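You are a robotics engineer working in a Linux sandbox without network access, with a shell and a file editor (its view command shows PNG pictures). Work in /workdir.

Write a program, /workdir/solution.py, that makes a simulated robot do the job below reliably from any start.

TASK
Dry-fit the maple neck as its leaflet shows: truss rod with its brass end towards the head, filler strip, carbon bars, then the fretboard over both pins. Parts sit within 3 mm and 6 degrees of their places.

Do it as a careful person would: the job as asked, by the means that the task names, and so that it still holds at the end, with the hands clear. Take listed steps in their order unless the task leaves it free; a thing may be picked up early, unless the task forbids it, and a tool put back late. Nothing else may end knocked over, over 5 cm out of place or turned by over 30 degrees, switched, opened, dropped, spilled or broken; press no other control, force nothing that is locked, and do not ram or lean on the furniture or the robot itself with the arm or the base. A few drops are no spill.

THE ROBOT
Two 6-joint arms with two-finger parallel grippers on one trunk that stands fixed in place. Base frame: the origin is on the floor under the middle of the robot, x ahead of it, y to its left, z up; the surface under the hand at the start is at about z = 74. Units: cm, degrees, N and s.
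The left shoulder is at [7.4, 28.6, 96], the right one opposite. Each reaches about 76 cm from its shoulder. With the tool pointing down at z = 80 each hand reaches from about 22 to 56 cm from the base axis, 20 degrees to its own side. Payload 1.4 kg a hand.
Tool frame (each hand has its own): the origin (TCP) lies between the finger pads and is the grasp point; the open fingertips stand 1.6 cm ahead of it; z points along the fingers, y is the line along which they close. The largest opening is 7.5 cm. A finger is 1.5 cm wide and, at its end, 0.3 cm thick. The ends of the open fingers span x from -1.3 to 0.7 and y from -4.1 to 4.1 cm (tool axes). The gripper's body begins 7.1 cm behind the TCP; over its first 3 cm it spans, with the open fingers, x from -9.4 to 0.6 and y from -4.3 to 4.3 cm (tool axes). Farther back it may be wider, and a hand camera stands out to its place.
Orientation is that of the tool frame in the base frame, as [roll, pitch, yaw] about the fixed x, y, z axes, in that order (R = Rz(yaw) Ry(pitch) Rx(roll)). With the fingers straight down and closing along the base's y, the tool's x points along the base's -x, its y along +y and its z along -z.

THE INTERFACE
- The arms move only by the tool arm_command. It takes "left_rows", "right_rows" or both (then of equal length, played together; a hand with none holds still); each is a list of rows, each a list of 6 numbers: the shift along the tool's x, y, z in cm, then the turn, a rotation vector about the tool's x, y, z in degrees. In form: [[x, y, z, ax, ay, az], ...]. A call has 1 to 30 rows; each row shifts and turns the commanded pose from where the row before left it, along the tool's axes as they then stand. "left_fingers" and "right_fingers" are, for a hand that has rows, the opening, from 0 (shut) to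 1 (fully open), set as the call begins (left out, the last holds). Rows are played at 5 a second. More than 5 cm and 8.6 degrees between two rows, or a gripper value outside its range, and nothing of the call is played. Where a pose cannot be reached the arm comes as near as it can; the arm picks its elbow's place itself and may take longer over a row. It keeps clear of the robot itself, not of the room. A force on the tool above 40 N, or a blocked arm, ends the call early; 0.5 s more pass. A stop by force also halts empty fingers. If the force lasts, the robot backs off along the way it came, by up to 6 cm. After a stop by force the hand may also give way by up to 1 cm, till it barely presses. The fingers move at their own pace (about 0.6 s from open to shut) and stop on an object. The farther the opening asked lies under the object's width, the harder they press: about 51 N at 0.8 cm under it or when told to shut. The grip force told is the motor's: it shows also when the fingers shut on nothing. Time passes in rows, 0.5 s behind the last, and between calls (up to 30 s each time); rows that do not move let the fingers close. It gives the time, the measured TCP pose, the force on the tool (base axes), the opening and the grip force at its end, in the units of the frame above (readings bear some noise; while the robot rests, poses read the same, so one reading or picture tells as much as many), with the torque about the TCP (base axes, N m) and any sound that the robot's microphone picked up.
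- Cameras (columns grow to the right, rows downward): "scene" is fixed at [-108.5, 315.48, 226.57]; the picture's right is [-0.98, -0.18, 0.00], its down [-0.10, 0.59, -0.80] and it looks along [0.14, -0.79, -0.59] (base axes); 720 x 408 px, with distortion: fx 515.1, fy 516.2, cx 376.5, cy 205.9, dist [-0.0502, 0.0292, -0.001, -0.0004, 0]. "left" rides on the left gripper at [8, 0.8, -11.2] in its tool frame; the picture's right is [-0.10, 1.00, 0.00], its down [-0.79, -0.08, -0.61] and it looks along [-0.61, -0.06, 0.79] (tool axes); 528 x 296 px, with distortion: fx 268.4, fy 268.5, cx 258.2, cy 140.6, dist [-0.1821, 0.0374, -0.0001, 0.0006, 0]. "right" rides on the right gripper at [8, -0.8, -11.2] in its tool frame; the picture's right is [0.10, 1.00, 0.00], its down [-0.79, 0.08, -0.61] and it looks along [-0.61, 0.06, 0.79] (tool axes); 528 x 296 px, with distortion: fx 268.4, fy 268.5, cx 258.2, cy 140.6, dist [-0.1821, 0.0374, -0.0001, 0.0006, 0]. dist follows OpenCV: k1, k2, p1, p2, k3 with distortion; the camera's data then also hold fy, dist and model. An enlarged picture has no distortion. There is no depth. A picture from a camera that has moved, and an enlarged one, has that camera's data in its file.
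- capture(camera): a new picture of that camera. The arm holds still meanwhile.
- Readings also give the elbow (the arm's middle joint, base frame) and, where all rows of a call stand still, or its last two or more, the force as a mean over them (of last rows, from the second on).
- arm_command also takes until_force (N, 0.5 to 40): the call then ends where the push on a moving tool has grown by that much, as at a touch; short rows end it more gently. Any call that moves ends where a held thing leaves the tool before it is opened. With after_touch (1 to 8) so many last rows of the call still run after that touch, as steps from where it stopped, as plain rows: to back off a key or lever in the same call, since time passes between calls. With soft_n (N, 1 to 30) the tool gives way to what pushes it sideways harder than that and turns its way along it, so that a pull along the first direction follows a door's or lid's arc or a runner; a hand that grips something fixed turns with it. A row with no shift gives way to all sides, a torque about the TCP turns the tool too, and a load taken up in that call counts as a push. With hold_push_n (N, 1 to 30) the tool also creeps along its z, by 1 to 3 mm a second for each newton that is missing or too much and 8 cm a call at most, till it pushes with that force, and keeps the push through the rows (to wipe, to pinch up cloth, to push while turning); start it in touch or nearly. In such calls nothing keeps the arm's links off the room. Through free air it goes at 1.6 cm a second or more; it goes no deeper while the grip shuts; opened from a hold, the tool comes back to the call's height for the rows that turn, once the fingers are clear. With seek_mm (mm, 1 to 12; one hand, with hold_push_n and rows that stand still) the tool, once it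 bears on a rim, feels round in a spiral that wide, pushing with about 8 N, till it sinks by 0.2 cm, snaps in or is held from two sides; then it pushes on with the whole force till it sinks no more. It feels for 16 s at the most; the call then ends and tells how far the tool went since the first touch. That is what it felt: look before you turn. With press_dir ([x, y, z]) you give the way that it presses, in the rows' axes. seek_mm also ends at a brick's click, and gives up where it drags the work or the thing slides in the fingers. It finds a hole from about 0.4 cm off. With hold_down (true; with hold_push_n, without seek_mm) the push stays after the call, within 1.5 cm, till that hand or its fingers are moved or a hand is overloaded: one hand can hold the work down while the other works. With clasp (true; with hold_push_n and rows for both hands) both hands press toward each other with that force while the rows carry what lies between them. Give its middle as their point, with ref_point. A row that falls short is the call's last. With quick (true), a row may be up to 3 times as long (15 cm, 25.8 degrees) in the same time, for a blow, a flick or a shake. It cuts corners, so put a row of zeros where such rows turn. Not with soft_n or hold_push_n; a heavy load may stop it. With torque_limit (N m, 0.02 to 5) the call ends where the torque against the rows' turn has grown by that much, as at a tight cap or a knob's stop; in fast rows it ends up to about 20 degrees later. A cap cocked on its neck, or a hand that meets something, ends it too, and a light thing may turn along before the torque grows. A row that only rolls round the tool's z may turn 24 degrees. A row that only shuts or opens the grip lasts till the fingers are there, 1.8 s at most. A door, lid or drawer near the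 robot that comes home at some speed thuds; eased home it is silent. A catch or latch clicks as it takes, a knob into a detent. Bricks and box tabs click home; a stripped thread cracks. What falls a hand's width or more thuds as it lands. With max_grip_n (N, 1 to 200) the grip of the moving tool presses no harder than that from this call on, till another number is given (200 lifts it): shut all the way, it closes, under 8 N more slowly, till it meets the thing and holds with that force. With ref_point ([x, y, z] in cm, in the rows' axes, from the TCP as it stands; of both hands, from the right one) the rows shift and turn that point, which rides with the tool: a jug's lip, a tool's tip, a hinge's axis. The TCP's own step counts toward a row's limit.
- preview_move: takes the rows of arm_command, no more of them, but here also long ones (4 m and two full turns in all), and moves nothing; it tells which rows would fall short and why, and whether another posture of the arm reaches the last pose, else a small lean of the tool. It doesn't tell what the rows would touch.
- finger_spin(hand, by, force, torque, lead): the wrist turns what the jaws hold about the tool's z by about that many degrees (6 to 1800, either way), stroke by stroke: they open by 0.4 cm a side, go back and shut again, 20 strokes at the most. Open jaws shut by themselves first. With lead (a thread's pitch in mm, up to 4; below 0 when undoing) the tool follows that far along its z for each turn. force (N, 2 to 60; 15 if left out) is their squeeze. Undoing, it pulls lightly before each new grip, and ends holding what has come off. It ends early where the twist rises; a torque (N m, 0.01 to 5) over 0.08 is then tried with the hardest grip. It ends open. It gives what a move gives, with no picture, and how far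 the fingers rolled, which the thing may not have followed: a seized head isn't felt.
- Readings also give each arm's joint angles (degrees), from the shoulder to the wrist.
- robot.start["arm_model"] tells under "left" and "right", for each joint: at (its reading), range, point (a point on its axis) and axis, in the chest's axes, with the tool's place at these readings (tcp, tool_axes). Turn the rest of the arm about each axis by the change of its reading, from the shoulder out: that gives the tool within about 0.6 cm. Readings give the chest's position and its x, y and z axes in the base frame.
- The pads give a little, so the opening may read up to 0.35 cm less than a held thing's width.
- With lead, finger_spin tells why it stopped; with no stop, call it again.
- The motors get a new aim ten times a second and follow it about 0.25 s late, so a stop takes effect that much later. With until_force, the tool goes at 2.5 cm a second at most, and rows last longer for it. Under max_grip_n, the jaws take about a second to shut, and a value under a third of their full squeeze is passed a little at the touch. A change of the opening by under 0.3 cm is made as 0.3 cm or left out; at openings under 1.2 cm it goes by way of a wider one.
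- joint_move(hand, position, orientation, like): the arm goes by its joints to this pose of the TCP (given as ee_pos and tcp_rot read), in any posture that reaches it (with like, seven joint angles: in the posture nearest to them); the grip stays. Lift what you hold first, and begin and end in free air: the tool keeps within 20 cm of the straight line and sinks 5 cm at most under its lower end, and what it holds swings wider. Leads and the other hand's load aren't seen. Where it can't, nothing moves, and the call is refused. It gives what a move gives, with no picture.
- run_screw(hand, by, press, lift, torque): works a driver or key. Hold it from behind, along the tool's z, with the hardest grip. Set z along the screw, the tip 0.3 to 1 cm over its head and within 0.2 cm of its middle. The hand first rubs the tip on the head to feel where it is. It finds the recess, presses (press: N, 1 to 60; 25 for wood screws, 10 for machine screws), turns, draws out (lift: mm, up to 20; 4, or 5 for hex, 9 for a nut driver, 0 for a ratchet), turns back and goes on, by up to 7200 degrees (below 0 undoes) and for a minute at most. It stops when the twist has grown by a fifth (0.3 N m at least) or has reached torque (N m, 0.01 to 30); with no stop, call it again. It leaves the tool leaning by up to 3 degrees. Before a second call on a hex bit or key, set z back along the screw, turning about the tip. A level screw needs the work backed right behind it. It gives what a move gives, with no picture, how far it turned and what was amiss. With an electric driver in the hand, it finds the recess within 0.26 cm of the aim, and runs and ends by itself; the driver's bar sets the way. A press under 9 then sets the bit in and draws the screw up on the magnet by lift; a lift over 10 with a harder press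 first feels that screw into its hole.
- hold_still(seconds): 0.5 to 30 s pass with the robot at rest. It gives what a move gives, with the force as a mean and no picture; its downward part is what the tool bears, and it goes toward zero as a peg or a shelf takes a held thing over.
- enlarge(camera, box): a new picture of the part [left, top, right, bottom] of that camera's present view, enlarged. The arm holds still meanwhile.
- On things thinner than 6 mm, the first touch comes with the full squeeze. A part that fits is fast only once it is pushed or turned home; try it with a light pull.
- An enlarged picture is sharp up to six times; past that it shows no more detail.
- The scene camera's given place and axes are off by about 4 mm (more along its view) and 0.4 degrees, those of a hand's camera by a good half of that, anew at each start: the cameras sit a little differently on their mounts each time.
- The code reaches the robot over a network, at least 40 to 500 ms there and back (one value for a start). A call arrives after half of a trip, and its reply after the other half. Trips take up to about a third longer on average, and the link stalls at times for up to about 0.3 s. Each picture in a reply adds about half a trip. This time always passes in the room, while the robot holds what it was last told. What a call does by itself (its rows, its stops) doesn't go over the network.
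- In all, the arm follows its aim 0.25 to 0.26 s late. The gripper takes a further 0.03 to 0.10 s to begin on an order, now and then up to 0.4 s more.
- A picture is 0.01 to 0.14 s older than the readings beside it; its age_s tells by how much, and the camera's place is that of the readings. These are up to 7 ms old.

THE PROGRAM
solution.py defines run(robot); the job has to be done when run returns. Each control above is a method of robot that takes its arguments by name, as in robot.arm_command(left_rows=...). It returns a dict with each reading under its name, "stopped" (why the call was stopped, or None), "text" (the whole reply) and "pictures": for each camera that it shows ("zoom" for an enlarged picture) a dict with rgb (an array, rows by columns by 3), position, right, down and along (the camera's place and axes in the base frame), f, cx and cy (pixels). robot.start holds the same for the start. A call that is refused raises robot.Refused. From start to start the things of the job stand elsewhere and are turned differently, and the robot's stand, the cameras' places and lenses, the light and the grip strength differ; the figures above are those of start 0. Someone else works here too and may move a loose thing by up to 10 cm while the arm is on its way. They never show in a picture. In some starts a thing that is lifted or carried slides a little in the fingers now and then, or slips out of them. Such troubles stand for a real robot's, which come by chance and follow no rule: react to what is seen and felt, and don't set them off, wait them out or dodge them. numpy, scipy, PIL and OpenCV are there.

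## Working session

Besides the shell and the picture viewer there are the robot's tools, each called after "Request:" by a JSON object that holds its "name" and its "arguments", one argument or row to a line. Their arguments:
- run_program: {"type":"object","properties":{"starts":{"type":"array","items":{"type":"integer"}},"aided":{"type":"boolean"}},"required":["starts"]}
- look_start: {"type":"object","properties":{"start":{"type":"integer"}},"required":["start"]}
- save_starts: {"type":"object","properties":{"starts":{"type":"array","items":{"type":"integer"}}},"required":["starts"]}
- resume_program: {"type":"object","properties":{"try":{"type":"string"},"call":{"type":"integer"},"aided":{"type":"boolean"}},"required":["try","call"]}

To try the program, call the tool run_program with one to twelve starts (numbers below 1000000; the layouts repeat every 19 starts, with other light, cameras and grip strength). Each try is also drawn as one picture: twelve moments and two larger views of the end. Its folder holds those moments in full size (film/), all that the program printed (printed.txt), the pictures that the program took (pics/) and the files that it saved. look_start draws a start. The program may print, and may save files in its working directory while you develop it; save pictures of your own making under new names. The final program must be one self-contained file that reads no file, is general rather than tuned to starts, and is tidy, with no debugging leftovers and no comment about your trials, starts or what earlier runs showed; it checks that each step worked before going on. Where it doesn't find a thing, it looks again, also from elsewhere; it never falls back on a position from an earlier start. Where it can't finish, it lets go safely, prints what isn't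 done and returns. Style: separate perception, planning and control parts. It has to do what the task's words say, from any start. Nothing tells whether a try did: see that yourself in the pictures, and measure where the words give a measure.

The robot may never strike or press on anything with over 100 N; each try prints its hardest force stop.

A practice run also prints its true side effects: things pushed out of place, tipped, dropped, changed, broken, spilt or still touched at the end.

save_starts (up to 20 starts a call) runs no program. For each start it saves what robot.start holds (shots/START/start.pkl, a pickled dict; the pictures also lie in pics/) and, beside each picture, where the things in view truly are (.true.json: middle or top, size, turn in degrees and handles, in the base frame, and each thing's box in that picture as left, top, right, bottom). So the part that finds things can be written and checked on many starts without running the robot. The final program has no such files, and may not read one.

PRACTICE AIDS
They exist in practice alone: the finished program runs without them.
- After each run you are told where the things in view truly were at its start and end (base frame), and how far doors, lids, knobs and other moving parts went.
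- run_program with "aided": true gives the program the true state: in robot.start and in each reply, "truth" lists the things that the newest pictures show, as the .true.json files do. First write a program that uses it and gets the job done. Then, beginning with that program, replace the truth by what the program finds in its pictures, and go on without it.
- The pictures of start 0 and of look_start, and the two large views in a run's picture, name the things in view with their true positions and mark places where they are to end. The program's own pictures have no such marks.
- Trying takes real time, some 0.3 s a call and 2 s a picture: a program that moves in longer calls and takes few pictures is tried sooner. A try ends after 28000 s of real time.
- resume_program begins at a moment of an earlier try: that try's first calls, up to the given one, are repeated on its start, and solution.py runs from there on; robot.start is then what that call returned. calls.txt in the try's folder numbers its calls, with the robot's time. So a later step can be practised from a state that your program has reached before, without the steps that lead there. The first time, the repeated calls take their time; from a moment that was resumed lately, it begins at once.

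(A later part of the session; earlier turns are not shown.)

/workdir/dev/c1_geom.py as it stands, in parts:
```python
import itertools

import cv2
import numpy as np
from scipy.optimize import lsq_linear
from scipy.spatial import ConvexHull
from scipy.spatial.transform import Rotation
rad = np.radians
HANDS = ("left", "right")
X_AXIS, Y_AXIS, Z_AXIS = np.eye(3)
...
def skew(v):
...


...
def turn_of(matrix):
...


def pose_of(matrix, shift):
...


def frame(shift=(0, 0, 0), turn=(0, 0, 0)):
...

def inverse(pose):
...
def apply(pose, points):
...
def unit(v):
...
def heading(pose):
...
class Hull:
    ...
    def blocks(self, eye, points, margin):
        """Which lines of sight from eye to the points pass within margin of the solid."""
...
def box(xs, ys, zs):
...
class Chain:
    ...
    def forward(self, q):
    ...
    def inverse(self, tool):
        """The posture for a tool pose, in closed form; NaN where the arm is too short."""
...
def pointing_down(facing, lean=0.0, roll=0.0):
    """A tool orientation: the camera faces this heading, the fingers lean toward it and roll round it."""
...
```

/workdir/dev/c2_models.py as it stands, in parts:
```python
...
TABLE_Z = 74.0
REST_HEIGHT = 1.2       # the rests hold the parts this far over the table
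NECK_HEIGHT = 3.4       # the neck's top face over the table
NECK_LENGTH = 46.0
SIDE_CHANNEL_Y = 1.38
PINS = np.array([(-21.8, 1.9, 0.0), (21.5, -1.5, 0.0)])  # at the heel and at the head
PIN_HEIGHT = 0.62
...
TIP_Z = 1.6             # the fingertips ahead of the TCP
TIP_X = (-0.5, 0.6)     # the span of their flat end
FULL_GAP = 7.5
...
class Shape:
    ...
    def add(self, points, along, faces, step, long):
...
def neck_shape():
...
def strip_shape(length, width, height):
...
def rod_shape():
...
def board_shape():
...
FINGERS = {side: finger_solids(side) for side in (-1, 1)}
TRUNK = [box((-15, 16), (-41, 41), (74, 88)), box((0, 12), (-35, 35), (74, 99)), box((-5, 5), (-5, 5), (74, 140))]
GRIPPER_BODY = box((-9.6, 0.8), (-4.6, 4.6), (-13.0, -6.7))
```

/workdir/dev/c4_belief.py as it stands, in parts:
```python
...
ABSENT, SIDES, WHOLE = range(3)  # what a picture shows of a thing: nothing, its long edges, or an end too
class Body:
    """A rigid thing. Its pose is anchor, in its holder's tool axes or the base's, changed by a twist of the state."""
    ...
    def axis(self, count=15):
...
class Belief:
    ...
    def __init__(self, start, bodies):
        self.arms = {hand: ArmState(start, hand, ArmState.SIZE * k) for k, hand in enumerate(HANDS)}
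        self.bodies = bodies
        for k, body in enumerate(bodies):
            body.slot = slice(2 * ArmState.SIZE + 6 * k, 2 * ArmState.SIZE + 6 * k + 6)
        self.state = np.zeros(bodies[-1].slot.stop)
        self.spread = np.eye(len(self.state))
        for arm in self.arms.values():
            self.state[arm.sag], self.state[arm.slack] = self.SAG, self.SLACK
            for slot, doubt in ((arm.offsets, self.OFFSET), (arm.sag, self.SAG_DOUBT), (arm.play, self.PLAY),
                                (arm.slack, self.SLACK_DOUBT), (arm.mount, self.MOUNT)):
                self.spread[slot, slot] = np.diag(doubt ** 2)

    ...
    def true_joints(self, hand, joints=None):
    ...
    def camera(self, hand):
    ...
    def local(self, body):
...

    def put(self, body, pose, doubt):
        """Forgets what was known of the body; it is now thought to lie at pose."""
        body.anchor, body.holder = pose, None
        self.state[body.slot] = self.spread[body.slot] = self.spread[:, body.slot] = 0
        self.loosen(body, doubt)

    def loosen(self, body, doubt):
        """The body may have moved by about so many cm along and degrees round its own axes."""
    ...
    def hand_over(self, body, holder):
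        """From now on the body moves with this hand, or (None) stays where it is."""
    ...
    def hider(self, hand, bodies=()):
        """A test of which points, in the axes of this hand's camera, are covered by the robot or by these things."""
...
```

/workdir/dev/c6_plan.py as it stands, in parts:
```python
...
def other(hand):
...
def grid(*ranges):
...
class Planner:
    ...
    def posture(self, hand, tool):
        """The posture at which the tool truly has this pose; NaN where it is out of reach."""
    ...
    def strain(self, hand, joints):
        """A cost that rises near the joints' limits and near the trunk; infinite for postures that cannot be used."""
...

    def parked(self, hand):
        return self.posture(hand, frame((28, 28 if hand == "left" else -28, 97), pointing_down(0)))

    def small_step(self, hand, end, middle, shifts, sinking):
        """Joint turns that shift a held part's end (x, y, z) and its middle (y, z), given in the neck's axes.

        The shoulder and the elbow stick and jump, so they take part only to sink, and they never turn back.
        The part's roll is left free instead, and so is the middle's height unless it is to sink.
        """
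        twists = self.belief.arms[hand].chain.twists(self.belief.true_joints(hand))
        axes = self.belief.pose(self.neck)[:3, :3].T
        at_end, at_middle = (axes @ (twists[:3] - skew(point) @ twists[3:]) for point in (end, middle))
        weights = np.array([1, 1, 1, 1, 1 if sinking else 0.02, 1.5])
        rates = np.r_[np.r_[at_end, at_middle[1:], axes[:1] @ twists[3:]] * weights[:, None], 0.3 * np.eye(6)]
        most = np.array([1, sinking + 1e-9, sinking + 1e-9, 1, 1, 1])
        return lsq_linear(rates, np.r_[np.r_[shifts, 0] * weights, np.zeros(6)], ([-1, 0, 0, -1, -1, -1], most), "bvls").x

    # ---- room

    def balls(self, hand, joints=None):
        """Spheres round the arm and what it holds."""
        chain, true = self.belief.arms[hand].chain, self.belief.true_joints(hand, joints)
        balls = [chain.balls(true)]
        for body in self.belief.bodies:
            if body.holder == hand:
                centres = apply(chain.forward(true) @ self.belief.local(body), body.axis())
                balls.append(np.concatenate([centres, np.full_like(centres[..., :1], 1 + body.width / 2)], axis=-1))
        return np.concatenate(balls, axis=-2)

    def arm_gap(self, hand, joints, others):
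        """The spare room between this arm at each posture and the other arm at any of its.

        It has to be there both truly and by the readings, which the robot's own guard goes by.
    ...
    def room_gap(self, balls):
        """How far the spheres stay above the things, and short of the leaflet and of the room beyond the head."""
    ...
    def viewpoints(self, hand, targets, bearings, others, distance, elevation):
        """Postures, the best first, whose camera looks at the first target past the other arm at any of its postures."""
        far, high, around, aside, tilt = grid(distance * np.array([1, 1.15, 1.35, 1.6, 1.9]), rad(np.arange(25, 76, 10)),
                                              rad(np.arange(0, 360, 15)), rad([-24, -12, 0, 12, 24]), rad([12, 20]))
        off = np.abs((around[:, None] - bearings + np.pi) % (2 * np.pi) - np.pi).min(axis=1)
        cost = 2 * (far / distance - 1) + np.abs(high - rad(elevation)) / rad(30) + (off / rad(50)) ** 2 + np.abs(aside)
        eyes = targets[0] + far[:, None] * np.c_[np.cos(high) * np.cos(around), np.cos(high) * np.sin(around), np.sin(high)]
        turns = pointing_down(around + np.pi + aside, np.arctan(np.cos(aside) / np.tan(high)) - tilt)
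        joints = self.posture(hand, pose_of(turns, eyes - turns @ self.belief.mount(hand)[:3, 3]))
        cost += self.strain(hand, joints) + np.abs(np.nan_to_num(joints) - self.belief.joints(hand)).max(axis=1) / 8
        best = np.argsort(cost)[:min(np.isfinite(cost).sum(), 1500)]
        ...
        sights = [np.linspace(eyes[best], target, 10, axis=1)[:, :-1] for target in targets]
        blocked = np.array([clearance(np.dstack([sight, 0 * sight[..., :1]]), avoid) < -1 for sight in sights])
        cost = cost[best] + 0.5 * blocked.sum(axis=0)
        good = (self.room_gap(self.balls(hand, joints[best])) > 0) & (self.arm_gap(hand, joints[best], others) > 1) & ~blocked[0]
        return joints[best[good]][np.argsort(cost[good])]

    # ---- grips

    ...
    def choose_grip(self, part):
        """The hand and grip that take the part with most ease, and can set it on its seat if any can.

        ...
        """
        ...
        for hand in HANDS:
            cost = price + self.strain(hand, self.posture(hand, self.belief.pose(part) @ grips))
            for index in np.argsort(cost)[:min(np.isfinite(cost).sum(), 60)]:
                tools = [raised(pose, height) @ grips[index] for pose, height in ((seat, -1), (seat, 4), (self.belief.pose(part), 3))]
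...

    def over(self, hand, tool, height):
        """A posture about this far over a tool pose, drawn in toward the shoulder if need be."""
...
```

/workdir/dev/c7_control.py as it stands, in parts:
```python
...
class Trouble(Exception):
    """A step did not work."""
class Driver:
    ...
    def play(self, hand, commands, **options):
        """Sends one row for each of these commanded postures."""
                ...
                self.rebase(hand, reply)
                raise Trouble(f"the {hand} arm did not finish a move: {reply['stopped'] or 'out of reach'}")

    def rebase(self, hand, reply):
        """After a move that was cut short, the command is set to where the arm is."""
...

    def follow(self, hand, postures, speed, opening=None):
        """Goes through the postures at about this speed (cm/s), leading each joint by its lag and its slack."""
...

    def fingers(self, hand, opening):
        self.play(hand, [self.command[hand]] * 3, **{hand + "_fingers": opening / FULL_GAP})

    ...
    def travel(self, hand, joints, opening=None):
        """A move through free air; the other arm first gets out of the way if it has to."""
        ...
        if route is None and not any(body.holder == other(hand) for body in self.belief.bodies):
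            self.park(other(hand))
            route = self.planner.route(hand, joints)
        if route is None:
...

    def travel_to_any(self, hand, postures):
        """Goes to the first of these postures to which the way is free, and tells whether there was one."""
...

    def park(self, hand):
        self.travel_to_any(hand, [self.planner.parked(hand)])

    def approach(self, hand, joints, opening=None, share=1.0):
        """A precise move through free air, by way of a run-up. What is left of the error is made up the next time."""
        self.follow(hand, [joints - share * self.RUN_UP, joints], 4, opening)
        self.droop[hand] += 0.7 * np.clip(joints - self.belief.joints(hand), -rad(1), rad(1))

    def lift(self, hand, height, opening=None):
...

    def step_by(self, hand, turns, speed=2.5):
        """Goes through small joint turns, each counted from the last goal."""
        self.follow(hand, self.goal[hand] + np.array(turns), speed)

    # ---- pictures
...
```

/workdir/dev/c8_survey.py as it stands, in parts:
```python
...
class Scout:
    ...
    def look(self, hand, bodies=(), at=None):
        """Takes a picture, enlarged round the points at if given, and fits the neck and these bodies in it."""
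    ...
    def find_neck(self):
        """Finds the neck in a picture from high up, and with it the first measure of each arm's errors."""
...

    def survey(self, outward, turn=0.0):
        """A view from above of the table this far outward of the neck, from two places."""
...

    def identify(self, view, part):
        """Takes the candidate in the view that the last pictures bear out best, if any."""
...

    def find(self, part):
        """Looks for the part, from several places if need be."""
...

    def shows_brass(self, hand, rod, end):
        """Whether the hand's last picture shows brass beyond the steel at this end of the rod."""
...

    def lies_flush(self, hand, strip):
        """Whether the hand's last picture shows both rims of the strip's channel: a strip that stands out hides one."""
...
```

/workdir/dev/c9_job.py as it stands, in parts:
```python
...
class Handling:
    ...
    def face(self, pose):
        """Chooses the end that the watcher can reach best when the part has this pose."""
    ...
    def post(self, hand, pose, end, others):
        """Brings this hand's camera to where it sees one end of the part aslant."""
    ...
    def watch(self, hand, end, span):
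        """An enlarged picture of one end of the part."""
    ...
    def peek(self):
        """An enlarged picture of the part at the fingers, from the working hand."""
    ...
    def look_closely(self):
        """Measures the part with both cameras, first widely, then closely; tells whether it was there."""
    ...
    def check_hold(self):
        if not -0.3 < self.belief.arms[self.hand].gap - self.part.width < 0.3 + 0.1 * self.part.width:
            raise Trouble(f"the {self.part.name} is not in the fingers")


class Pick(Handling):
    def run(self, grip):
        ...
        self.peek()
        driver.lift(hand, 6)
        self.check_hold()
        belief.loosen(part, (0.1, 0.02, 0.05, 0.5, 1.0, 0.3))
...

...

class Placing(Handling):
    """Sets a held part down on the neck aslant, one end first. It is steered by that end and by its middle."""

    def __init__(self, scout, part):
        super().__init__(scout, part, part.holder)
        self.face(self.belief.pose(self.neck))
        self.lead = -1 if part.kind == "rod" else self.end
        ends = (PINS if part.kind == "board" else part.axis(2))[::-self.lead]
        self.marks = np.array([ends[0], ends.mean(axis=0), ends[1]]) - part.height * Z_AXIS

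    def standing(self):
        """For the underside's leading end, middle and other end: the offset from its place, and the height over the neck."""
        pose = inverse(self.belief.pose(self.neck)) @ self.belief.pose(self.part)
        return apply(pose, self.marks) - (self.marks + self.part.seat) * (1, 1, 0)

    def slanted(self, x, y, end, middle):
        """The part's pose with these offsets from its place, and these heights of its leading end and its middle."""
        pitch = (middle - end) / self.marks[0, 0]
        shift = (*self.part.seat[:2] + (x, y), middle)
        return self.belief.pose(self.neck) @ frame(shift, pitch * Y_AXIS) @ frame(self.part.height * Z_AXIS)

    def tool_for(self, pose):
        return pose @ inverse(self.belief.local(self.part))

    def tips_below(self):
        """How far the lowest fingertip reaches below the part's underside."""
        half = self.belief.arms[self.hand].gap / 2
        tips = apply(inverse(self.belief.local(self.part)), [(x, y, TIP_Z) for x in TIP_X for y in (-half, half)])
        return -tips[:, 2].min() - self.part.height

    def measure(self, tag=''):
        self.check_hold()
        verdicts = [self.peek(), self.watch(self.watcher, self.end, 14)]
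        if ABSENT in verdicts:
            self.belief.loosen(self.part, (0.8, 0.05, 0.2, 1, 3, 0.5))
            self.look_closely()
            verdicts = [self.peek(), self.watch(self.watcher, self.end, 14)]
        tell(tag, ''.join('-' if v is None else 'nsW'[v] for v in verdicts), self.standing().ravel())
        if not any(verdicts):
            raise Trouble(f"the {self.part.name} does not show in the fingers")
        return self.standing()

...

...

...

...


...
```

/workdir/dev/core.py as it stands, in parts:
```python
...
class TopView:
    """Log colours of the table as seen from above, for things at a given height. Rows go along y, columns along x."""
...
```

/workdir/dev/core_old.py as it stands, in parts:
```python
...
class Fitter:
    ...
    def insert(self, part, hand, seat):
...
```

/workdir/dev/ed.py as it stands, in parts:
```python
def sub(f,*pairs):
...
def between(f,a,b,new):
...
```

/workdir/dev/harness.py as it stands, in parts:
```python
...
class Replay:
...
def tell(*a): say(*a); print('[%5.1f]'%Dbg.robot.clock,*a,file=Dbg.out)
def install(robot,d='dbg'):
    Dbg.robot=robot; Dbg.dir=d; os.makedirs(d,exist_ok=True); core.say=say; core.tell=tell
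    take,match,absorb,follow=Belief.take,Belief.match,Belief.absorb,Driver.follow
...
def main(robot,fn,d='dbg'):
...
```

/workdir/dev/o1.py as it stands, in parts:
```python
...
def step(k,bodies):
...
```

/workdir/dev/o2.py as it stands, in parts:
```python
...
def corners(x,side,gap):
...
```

View /workdir/v/s.png

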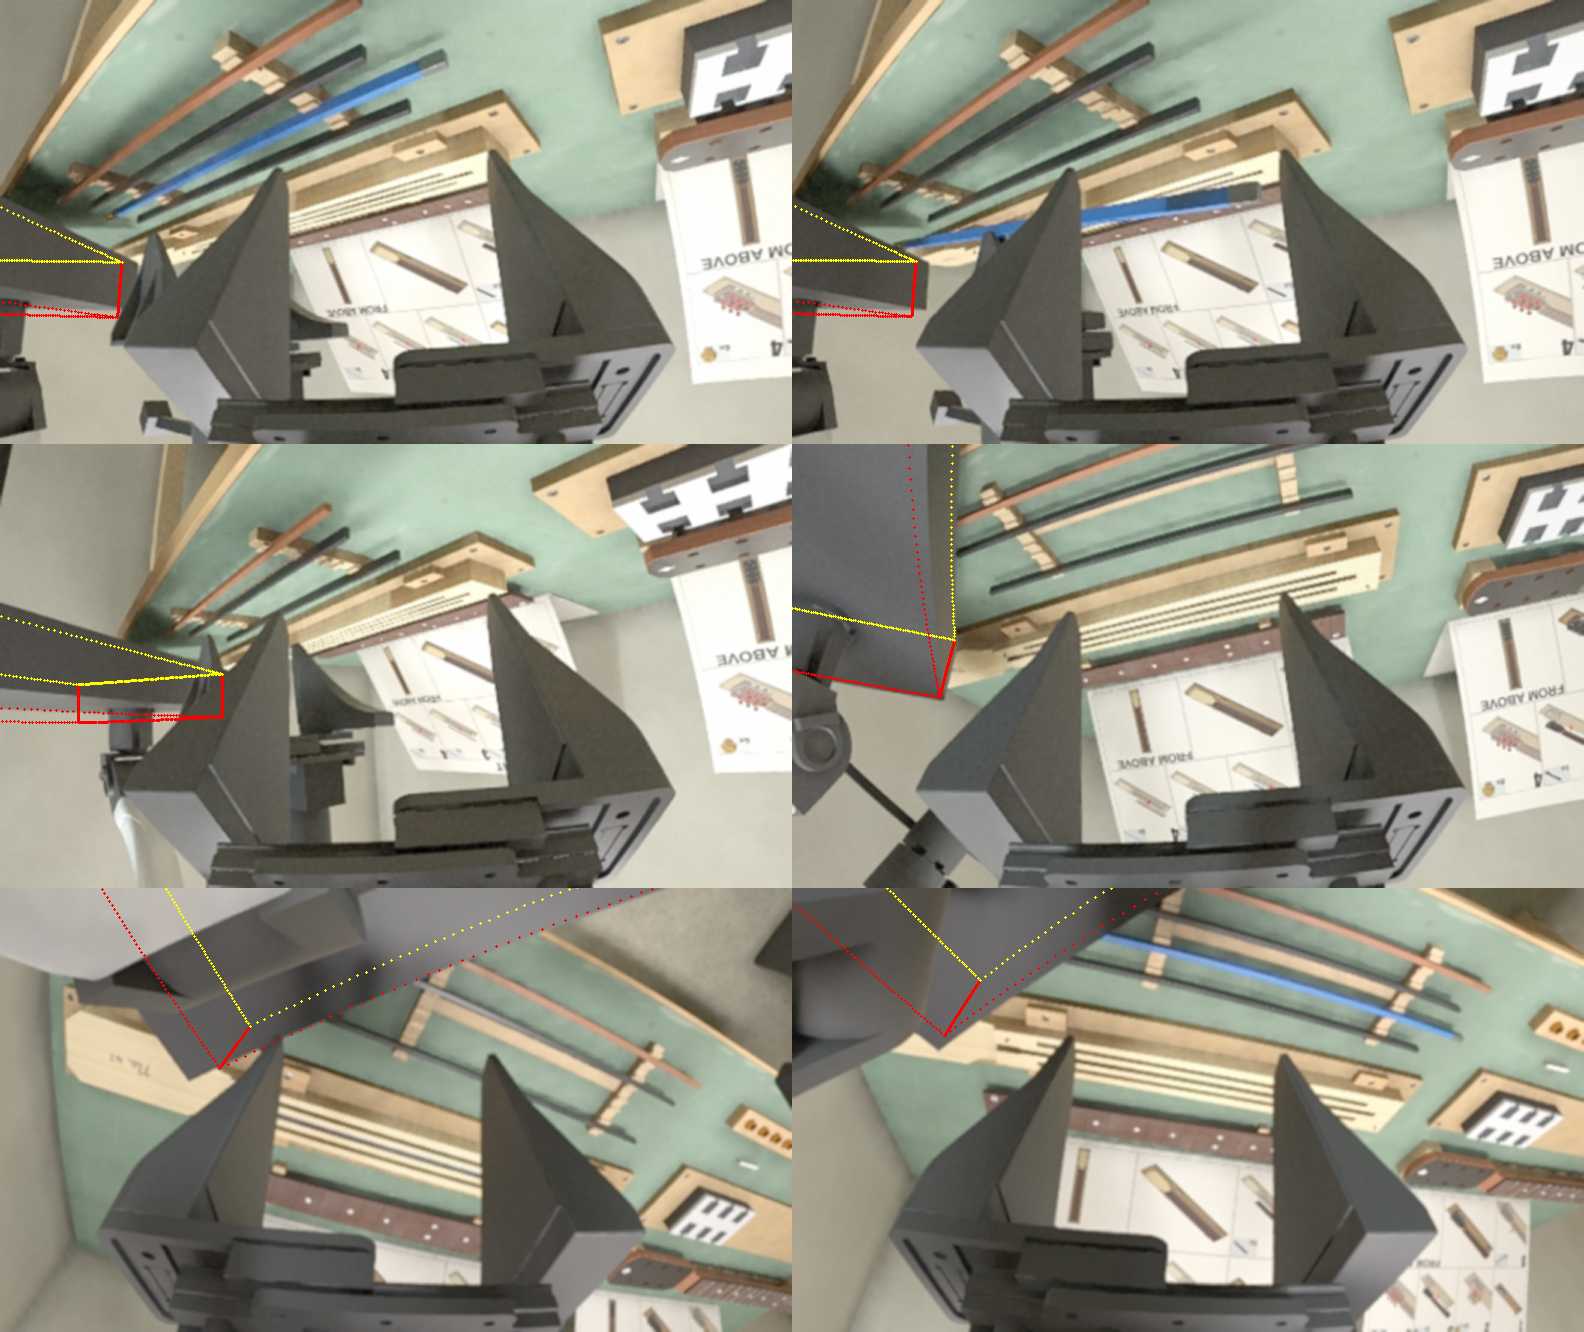

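```bash
cd /workdir/dev; cat > /tmp/e.py <<'E'
from ed import *
sub('c1_geom.py','from scipy.optimize import lsq_linear\n','')
sub('c2_models.py','''TRUNK = [box((-15, 16), (-41, 41), (74, 88)), box((0, 12), (-35, 35), (74, 99)), box((-5, 5), (-5, 5), (74, 140))]
''','''BEAM_FRONT = 15.7  # the trunk's beam carries the arms, and reaches this far over the table
BEAM = box((-15, BEAM_FRONT), (-41.5, 41.5), (79.5, 86.6))
TRUNK = [box((-15, 16.5), (-42, 42), (74, 88)), box((0, 12), (-35, 35), (74, 99)), box((-5, 5), (-5, 5), (74, 140))]
''')
sub('c4_belief.py','''        for arm in self.arms.values():
            tool, margin = self.tool''','''        solids.append((np.eye(4), BEAM, 0.5))
        for arm in self.arms.values():
            tool, margin = self.tool''')
between('c6_plan.py','    def parked(','    # ---- room','''    def parked(self, hand):
        return self.posture(hand, frame((28, 28 if hand == "left" else -28, 97), pointing_down(0)))

    def out_of_the_way(self, hand, others):
        """Postures high up at the arm's own side, the best first, that leave room for the other arm at any of its."""
        x, y, z, facing, lean = grid((18, 23, 28), (22, 28, 34, 40), (97, 103), rad([-30, 0, 30]), rad([0, 25]))
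        joints = self.posture(hand, pose_of(pointing_down(facing, lean), np.c_[x, y if hand == "left" else -y, z]))
        joints = joints[np.isfinite(self.strain(hand, joints))]
        joints = joints[self.room_gap(self.balls(hand, joints)) > 0]
        cost = self.strain(hand, joints) + 3 * np.exp(-self.arm_gap(hand, joints, others) / 2)
        return joints[np.argsort(cost + np.abs(joints - self.parked(hand)).max(axis=1))]

    def small_step(self, hand, points, shift, tolerance, wrist_only=False):
        """Joint turns that shift a held part's end (x, y, z) and its middle (y, z), given in the neck's axes.

        Each turn errs by a share of itself. The shoulder and the elbow also stick and jump, most when they turn back,
        so they take part only where the other joints alone would do worse. The part's roll is left nearly free.
        """
        arm = self.belief.arms[hand]
        twists, axes = arm.chain.twists(self.belief.true_joints(hand)), self.belief.pose(self.neck)[:3, :3].T
        at_end, at_middle = (axes @ (twists[:3] - skew(point) @ twists[3:]) for point in points)
        rates = np.r_[at_end, at_middle[1:], axes[:1] @ twists[3:]] / np.r_[tolerance, rad(2.5)][:, None]
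        wanted, effect = np.r_[np.divide(shift, tolerance), np.zeros(7)], np.linalg.norm(rates, axis=0)
        options = []
        for sticky in ([(0, 0)] if wrist_only else itertools.product((0, 1), repeat=2)):
            system = np.r_[rates * np.r_[1, sticky, 1, 1, 1], np.diag(0.08 * effect)]
            turns = np.linalg.lstsq(system, wanted, rcond=None)[0]
            jumps = (effect * rad(np.where(turns * arm.side < 0, 0.3, 0.15)))[1:3] * sticky
            options.append((np.sum((system @ turns - wanted) ** 2) + jumps @ jumps, turns))
        return min(options, key=lambda option: option[0])[1]

''')
sub('c6_plan.py','''for sight in sights])
        cost = cost[best] + 0.5 * blocked.sum(axis=0)
        good = (self.room_gap(self.balls(hand, joints[best])) > 0) & (self.arm_gap(hand, joints[best], others) > 1) & ~blocked[0]
''','''for sight in sights])
        blocked |= [BEAM.blocks(target, eyes[best], 1) for target in targets]
        gap = self.arm_gap(hand, joints[best], others)
        cost = cost[best] + 0.5 * blocked.sum(axis=0) + np.exp(1 - gap)
        good = (self.room_gap(self.balls(hand, joints[best])) > 0) & (gap > 1) & ~blocked[0]
''','''            cost = price + self.strain(hand, self.posture(hand, self.belief.pose(part) @ grips))
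''','''            # An arm that reaches along the neck has the least fine control over a part's place along it.
            along = unit((seat[:3, 3] - self.belief.arms[hand].chain.points[0]) * [1, 1, 0]) @ seat[:3, 0]
            cost = price + along ** 4 + self.strain(hand, self.posture(hand, self.belief.pose(part) @ grips))
''')
between('c7_control.py','    def follow(','    def fingers(','''    def follow(self, hand, postures, speed, opening=None, give=rad(2.2)):
        """Goes through the postures at about this speed (cm/s), leading each joint by its lag and its slack."""
        if np.isnan(postures).any():
            raise Trouble(f"the {hand} arm cannot reach far enough")
        arm = self.belief.arms[hand]
        commands = [self.command[hand]]
        for goal in postures:
            way = goal - self.goal[hand]
            arm.side = np.where(np.abs(way) > rad(0.04), np.sign(way), arm.side)
            start, end = commands[-1], goal + self.droop[hand] + (self.LAG + self.belief.state[arm.slack]) * arm.side
            poses = arm.chain.forward(np.linspace(start, end, 9))
            steps = inverse(poses[:-1]) @ poses[1:]
            length = 8 * np.linalg.norm([steps[:, :3, 3], 30 * turn_of(steps)], axis=2).max()
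            count = 2 + int(5 * length / speed)
            commands += list(start + np.outer(1 - np.cos(np.pi * np.arange(1, count + 1) / count), end - start) / 2)
            self.goal[hand] = goal
        options = {} if opening is None else {hand + "_fingers": opening / FULL_GAP}
        reply = self.play(hand, commands[1:] + commands[-1:], **options)
        if (np.abs(self.goal[hand] - arm.motors) > give + self.LAG).any():
            self.rebase(hand, reply)
            raise Trouble(f"the {hand} arm was held back")

''')
sub('c7_control.py','''{reply['stopped'] or 'out of reach'}")
''','''{reply['stopped'] or 'out of reach'}")
        return reply
''','''            self.park(other(hand))
''','''            self.make_way(other(hand), np.linspace(self.belief.joints(hand), joints, 6)[2:])
''','''    def park(self, hand):
        self.travel_to_any(hand, [self.planner.parked(hand)])
''','''    def make_way(self, hand, others):
        self.travel_to_any(hand, self.planner.out_of_the_way(hand, others))
''','''opening=None, share=1.0):''','''opening=None):''','''share * self.RUN_UP''','''self.RUN_UP''','''+= 0.7 * np''','''+= 0.5 * np''',
'''    def step_by(self, hand, turns, speed=2.5):
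        """Goes through small joint turns, each counted from the last goal."""
        self.follow(hand, self.goal[hand] + np.array(turns), speed)
''','''    def lift_part(self, part, height):
        """Lifts a held part; one that lies under the trunk's beam is first drawn out from there."""
        hand, points = part.holder, apply(self.belief.pose(part), part.axis())
        tool, ahead = self.belief.tool(hand), BEAM_FRONT + 2.5 - points[:, 0].min()
        if ahead > 0 and points[:, 2].min() < BEAM.corners[:, 2].min():
            shifts = [(0, 0, 1.8), (ahead, 0, 2.2), (ahead, 0, height)]
            self.follow(hand, [self.planner.over(hand, frame(shift) @ tool, 0) for shift in shifts], 4)
        else:
            self.lift(hand, height)

    def step_by(self, hand, turns):
        """Goes through small joint turns, each counted from the last goal. The arm may touch things meanwhile."""
        self.follow(hand, self.goal[hand] + np.array(turns), 2.5, give=rad(4))
''')
between('c8_survey.py','    def survey(','    def identify(','''    def survey(self, outward, turn):
        """A view from above of the table this far outward of the neck, from two places."""
        view, neck = TopView(TABLE_Z + REST_HEIGHT + 0.6), self.belief.pose(self.neck)
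        sign = self.planner.outward()
        stretches = [apply(neck, [(x, sign * outward, -1.5) for x in xs]) for xs in ((-8, -18, 2), (14, 24, 4))]
        for first, targets in zip(HANDS, sorted(stretches, key=lambda points: -points[0, 1])):
            for hand in (first, other(first)):
                postures = self.planner.viewpoints(hand, targets, [heading(neck) - sign * np.pi / 2 + turn],
                                                   self.belief.joints(other(hand)), 34, 65)
                if self.driver.travel_to_any(hand, postures):
                    self.look(hand)
                    view.add(self.belief.arms[hand].picture, self.belief.camera(hand), self.belief.hider(hand))
                    break
        return view

''')
between('c8_survey.py','    def find(','    def shows_brass(','''    def find(self, part, skip):
        """Looks for the part, from several places if need be; so many of these places come last."""
        usual = 11 if part.kind == "board" else -16
        for outward, turn in np.roll([(usual, 0), (usual + 6, 25), (usual - 6, -25), (0, 0)], -skip, axis=0):
            if self.identify(self.survey(outward, rad(turn)), part):
                return
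        raise Trouble(f"the {part.name} was not found")

''')
sub('c9_job.py','        driver.lift(hand, 6)\n','        driver.lift_part(part, 6)\n')
between('c9_job.py','class Placing(',None,'''class Placing(Handling):
    """Sets a held part down on the neck aslant, one end first. It is steered by that end and by its middle."""

    # How closely the leading end (x, y, z) and the middle (y, z) have to follow a step.
    ENTERING = (0.3, 0.06, 0.2, 0.1, 0.8)
    POISED = (0.06, 0.08, 0.2, 0.08, 0.3)
    SINKING = (0.1, 0.1, 0.15, 0.1, 0.1)
    ZIGZAG = np.array([1, -1, 1, -1, 1, -1, 0.5, 0])

    def __init__(self, scout, part):
        super().__init__(scout, part, part.holder)
        self.face(self.belief.pose(self.neck))
        self.lead = self.end if part.kind in ("bar", "board") else -1  # the middle channel has a wall at the heel only
        ends = (PINS if part.kind == "board" else part.axis(2))[::-self.lead]
        self.marks = np.array([ends[0], ends.mean(axis=0), ends[1]]) - part.height * Z_AXIS

    def standing(self):
        """For the underside's leading end, middle and other end: the offset from its place, and the height over the neck."""
        pose = inverse(self.belief.pose(self.neck)) @ self.belief.pose(self.part)
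        return apply(pose, self.marks) - (self.marks + self.part.seat) * (1, 1, 0)

    def off(self, where):
        """The shift that is still needed to get to where: the leading end's x, y, z and the middle's y, z."""
        return where - self.standing().ravel()[[0, 1, 2, 4, 5]]

    def slanted(self, where):
        """The part's pose when it has got to where."""
        x, _, end, y, middle = where
        shift, pitch = (*self.part.seat[:2] + (x, y), middle), (middle - end) / self.marks[0, 0]
        return self.belief.pose(self.neck) @ frame(shift, pitch * Y_AXIS) @ frame(self.part.height * Z_AXIS)

    def posture_for(self, where, height=0):
        return self.planner.over(self.hand, self.slanted(where) @ inverse(self.belief.local(self.part)), height)

    def tips_below(self):
        """How far the lowest fingertip reaches below the part's underside."""
        half = self.belief.arms[self.hand].gap / 2
        tips = apply(inverse(self.belief.local(self.part)), [(x, y, TIP_Z) for x in TIP_X for y in (-half, half)])
        return -tips[:, 2].min() - self.part.height

    def measure(self):
        self.check_hold()
        verdicts = [self.peek(), self.watch(self.watcher, self.end, 14)]
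        if ABSENT in verdicts:
            self.belief.loosen(self.part, (0.8, 0.05, 0.2, 1, 3, 0.5))
            self.look_closely()
            verdicts = [self.peek(), self.watch(self.watcher, self.end, 14)]
        tell(caller(), ''.join('-' if v is None else 'nsW'[v] for v in verdicts), self.standing().ravel())
        if not any(verdicts):
            raise Trouble(f"the {self.part.name} does not show in the fingers")

    def carry(self, where):
        """Brings the part over its place, and the watcher beside it."""
        dipped = np.subtract(where, (0, 0, 1.5, 0, 0))
        postures = np.array([self.posture_for(where, 3.5), self.posture_for(where), self.posture_for(dipped)])
        self.driver.travel(self.hand, postures[0])
        self.check_hold()
        self.post(self.watcher, self.slanted(where), self.end, postures)
        self.belief.loosen(self.part, (0.3, 0.02, 0.05, 0.5, 1.0, 0.2))
        self.look_closely()

    def hover(self, where):
        for _ in range(4):
            self.driver.approach(self.hand, self.posture_for(where))
            self.measure()
            if (np.abs(self.off(where)) < (0.35, 0.35, 0.45, 0.25, 0.35)).all():
                break

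    def steer(self, shift, tolerance, sways=np.zeros((1, 5))):
        """Shifts the leading end and the middle by so much, with these sways on the way."""
        points = apply(self.belief.pose(self.part), self.marks[:2])
        onward = self.planner.small_step(self.hand, points, shift, tolerance)
        aside = [self.planner.small_step(self.hand, points, sway, tolerance, True) for sway in sways]
        self.driver.step_by(self.hand, np.outer(np.linspace(0, 1, len(sways) + 1)[1:], onward) + aside)
        self.belief.loosen(self.part, (0.08, 0.01, 0.04, 0.3, 0.4, 0.1))
        self.measure()

    def settle(self, where, tolerance, within):
        """Steers toward where till the part is within so much of it, and tells whether it got there."""
        for _ in range(4):
            if (np.abs(self.off(where)) < within).all():
                break
            self.steer(self.off(where), tolerance)
        return (np.abs(self.off(where)) < within).all()

    def withdraw(self):
        self.driver.lift(self.hand, 2.5)
        self.belief.loosen(self.part, (0.1, 0.01, 0.05, 0.3, 1.0, 0.1))
        self.measure()

    def let_go(self):
        self.belief.hand_over(self.part, None)
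        self.driver.fingers(self.hand, min(self.belief.arms[self.hand].gap + 0.9 + 0.2 * self.part.width, FULL_GAP))
        self.driver.lift(self.hand, 6)
        self.driver.fingers(self.hand, FULL_GAP)


class StripPlacing(Placing):
    def run(self):
        """Tells whether the strip now lies in its channel."""
        where = np.array([-0.45 * self.lead, 0, 0.65, 0, 1.0])
        self.carry(where)
        for width in (0.2, 0.3, 0.4):
            self.hover(where)
            if self.enter(where, width) and self.sink():
                self.let_go()
                return self.check()
            self.withdraw()
        raise Trouble(f"the {self.part.name} did not go into its channel")

    def enter(self, where, width):
        """Dips the leading end into the channel, short of the channel's end. Swaying, it finds the gap."""
        self.settle(where - (0, 0, 0.3, 0, 0), self.ENTERING, (0.45, 0.12, 0.4, 0.15, 1))
        self.steer(self.off(where - (0, 0, 1.15, 0, 0.3)), self.ENTERING, np.outer(self.ZIGZAG, (0, width, 0, 0, 0)))
        return self.standing()[0, 2] < -0.25

    def sink(self):
        """Slides the strip to its place and lowers it till the fingertips stand on the neck.

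        The rod and the bars fill their channels, so they are kept against the leading end's wall.
        """
        deepest, walled = self.tips_below(), self.part.kind != "filler"
        x, depth = (0.35 * self.lead, -0.65) if walled else (0, -0.42)
        for _ in range(4):
            self.steer(self.off((x, 0, depth, 0, deepest + 0.5)) * (1, 0, 1, 1, 1), self.POISED)
            (along, _, end), (_, _, middle), _ = self.standing()
            if end > -0.1:
                return False
            if (self.lead * along > 0 if walled else abs(along) < 0.09) and middle < deepest + 0.9:
                break
        for _ in range(3):
            self.steer(self.off((x, 0, depth, 0, deepest - 0.25)) * (1, 0, 1, 1, 1), self.SINKING)
            (along, _, end), (_, _, middle), (_, _, far) = self.standing()
            if end > -0.1 or (not walled and abs(along) > 0.19):
                return False
            if middle < -0.1 and far < (-0.1 if walled else 0.3):
                return True
        return False

    def check(self):
        """Looks at both ends of the strip that has been let go."""
        pose = self.belief.pose(self.neck) @ frame(self.part.seat)
        self.part.fitted = True
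        self.belief.put(self.part, pose, (0.1, 0.03, 0.03, 1, 0.1, 0.1))
        self.watch(self.watcher, self.end, 6)
        flush = [self.scout.lies_flush(self.watcher, self.part)]
        if self.post(self.hand, pose, -self.end, self.belief.joints(self.watcher)):
            self.scout.look(self.hand)
            self.watch(self.hand, -self.end, 6)
            flush.append(self.scout.lies_flush(self.hand, self.part))
        tell('flush', flush)
        return True


class BoardPlacing(Placing):
    ON_PIN = PIN_HEIGHT - 0.25  # an end that is lower than this has its pin in its hole

    def run(self):
        """Tells whether the board now lies on the neck with both pins in its holes."""
        if self.tips_below() > 0.15:
            self.set_down()
            return self.check()
        where = np.array([0, 0, PIN_HEIGHT + 0.55, 0, PIN_HEIGHT + 0.8])
        self.carry(where)
        for width in (0.12, 0.18, 0.12, 0.25):
            self.hover(where)
            if self.first_pin(where, width) and self.second_pin():
                self.let_go()
                return self.check()
            self.withdraw()
        raise Trouble("the fretboard did not go over its pins")

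    def first_pin(self, where, width):
        """Lowers the leading end on its pin, circling till the hole finds it."""
        self.settle(where - (0, 0, 0.3, 0, 0), (0.05, 0.05, 0.2, 0.1, 0.6), (0.08, 0.08, 0.25, 0.2, 1))
        angles = np.arange(12) * np.pi / 2
        sways = np.r_[width * np.c_[np.sin(angles), np.cos(angles), np.zeros((12, 3))], np.zeros((1, 5))]
        self.steer(self.off((0, 0, 0, 0, where[4] - 0.3)), (0.06, 0.06, 0.15, 0.15, 0.6), sways)
        return self.standing()[0, 2] < self.ON_PIN

    def second_pin(self):
        """Swings the board about the first pin while its other end comes down."""
        self.settle((0, 0, 0.1, 0, 0.7), self.POISED, (1, 1, 1, 0.08, 0.4))
        for width in (0.12, 0.2):
            if self.standing()[0, 2] > self.ON_PIN:
                break
            self.steer(self.off((0, 0, -0.1, 0, -0.15)) * (0, 0, 1, 1, 1), self.SINKING, np.outer(self.ZIGZAG, (0, 0, 0, width, 0)))
            if self.standing()[:, 2].max() < self.ON_PIN:
                return True
        return False

    def set_down(self):
        """Lays the board on the neck beside its place, on one pin and overhanging, to be gripped anew."""
        y = -0.5 * self.planner.outward()
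        x = 2.2 * np.sign(PINS[np.argmax(y * PINS[:, 1]), 0])
        self.carry((x, y, 1.6, y, 1.6))
        self.hover((x, y, 1.6, y, 1.6))
        for _ in range(3):
            self.steer(self.off((x, y, 0.1, y, 0.1)), self.SINKING)
            if self.standing()[1, 2] < PIN_HEIGHT:
                break
        self.let_go()

    def check(self):
        self.belief.loosen(self.part, (0.1, 0.1, 0.2, 2, 0.5, 0.3))
        seen = self.look_closely()
        if self.post(self.hand, self.belief.pose(self.part), -self.end, self.belief.joints(self.watcher)):
            self.scout.look(self.hand, [self.part])
            self.watch(self.hand, -self.end, 8)
        tell('left', seen, self.standing().ravel())
        return seen and np.abs(self.standing()).max() < 0.25


class Fitter:
    ATTEMPTS = 6

    def __init__(self, robot):
        self.neck = Body("neck", "neck", neck_shape())
        filler, bar = (40.6, 0.6, 0.6), (37.0, 0.5, 0.95)
        self.parts = [
            Body("truss rod", "rod", rod_shape(), (43.3, 0.62, 0.95), (1.2, 0, -0.65), 0.42),
            Body("filler strip", "filler", strip_shape(*filler), filler, (-0.08, 0, -0.05), 0.3),
            Body("first carbon bar", "bar", strip_shape(*bar), bar, (0, SIDE_CHANNEL_Y, -0.05), 0.42),
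            Body("second carbon bar", "bar", strip_shape(*bar), bar, (0, -SIDE_CHANNEL_Y, -0.05), 0.42),
            Body("fretboard", "board", board_shape(), (NECK_LENGTH, 5.25, 0.6), (0, 0, 0.6), 0.52, -0.95)]
        self.belief = Belief(robot.start, [self.neck, *self.parts])
        self.planner = Planner(self.belief, self.neck)
        self.driver = Driver(robot, self.belief, self.planner)
        self.scout = Scout(self.belief, self.planner, self.driver, self.neck)

    def fetch(self, part, attempt):
        if part.anchor is None:
            self.scout.find(part, attempt)
        hand, grip = self.planner.choose_grip(part)
        if hand is None:
            part.anchor = None
            raise Trouble(f"the {part.name} is out of reach")
        tell(part.name, hand, self.belief.pose(part)[:3, 3], 'grip', grip[:3, 3], np.degrees(turn_of(grip @ inverse(frame(turn=pointing_down(np.pi * (grip[0, 0] > 0)))))))
        Pick(self.scout, part, hand).run(grip)

    def recover(self, part):
        """After a trouble the hands get clear of the things. A part that has left the fingers has to be found anew."""
        if part.holder and not self.belief.in_fingers(part.holder, part):
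            part.holder = part.anchor = None
        for hand in HANDS:
            if self.belief.tool(hand)[2, 3] < TABLE_Z + NECK_HEIGHT + 5:
                with contextlib.suppress(Trouble):
                    if part.holder == hand:
                        self.driver.lift_part(part, 4)
                    else:
                        self.driver.fingers(hand, min(self.belief.arms[hand].gap + 1.2, FULL_GAP))
                        self.driver.lift(hand, 6)

    def fit(self, part):
        for attempt in range(self.ATTEMPTS):
            try:
                if part.holder is None:
                    self.fetch(part, attempt)
                if (BoardPlacing if part.kind == "board" else StripPlacing)(self.scout, part).run():
                    return
            except Trouble as trouble:
                tell('TROUBLE', trouble)
                self.recover(part)
        raise Trouble(f"the {part.name} could not be fitted")

    def run(self):
        self.scout.find_neck()
        for part in self.parts:
            self.fit(part)
        for hand in HANDS:
            self.driver.make_way(hand, self.belief.joints(other(hand)))
''')
sub('c9_job.py','''        if not -0.3 < self.belief.arms[self.hand].gap - self.part.width < 0.3 + 0.1 * self.part.width:
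''','''        if not self.belief.in_fingers(self.hand, self.part):
''')
sub('c4_belief.py','''    def put(self, body''','''    def in_fingers(self, hand, body):
        return -0.3 < self.arms[hand].gap - body.width < 0.3 + 0.1 * body.width

    def put(self, body''')
sub('c1_geom.py','import itertools\n','import contextlib\nimport itertools\n')
sub('harness.py','def install(',"""def caller():
    f=sys._getframe(2); n=[]
    while f and f.f_code.co_name not in('run','fit'): n.append(f.f_code.co_name); f=f.f_back
    return '/'.join(x for x in n[::-1] if x!='steer')
def install(""",'core.tell=tell','core.tell=tell; core.caller=caller')
E
PYTHONPATH=. python3 /tmp/e.py && python3 build.py && cd .. && cat > solution.py <<'E'
import sys; sys.path.insert(0,'/workdir/dev')
from harness import *
def job(robot):
    F=Fitter(robot); F.parts=F.parts[3:]; F.run()
def run(robot): main(robot,job)
if __name__=='__main__': main(Replay(sys.argv[1]+'/rec.pkl'),job,'/workdir/v/dbg')
E
python3 solution.py runs/013_start0 2>&1 | tail -12 | cut -c1-200
```

```text
    self.belief.read(self.robot.joint_move(hand=hand, position=reply[hand + "_ee_pos"],
                     ~~~~~~~~~~~~~~~~~~~~~^^^^^^^^^^^^^^^^^^^^^^^^^^^^^^^^^^^^^^^^^^^^^
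                                           orientation=reply[hand + "_tcp_rot"], like=reply[hand + "_joint angles"]))
                                           ^^^^^^^^^^^^^^^^^^^^^^^^^^^^^^^^^^^^^^^^^^^^^^^^^^^^^^^^^^^^^^^^^^^^^^^^^
  File "/workdir/dev/harness.py", line 29, in f
    if m!=n: raise SystemExit(f'replay diverged at {s.i}: {m} vs {n}')
             ^^^^^^^^^^^^^^^^^^^^^^^^^^^^^^^^^^^^^^^^^^^^^^^^^^^^^^^^^
SystemExit: replay diverged at 8: capture vs joint_move

[ 10.3] EXC SystemExit('replay diverged at 8: capture vs joint_move') [('survey', 1269), ('travel_to_any', 1151), ('fo', 59), ('follow', 1128), ('rebase', 1104), ('f', 29)]
[ 10.3] EXC SystemExit('replay diverged at 8: capture vs joint_move') [('survey', 1269), ('travel_to_any', 1151), ('fo', 59), ('follow', 1128), ('rebase', 1104), ('f', 29)]
real 3 sim 10.3 at 01:58:48
```

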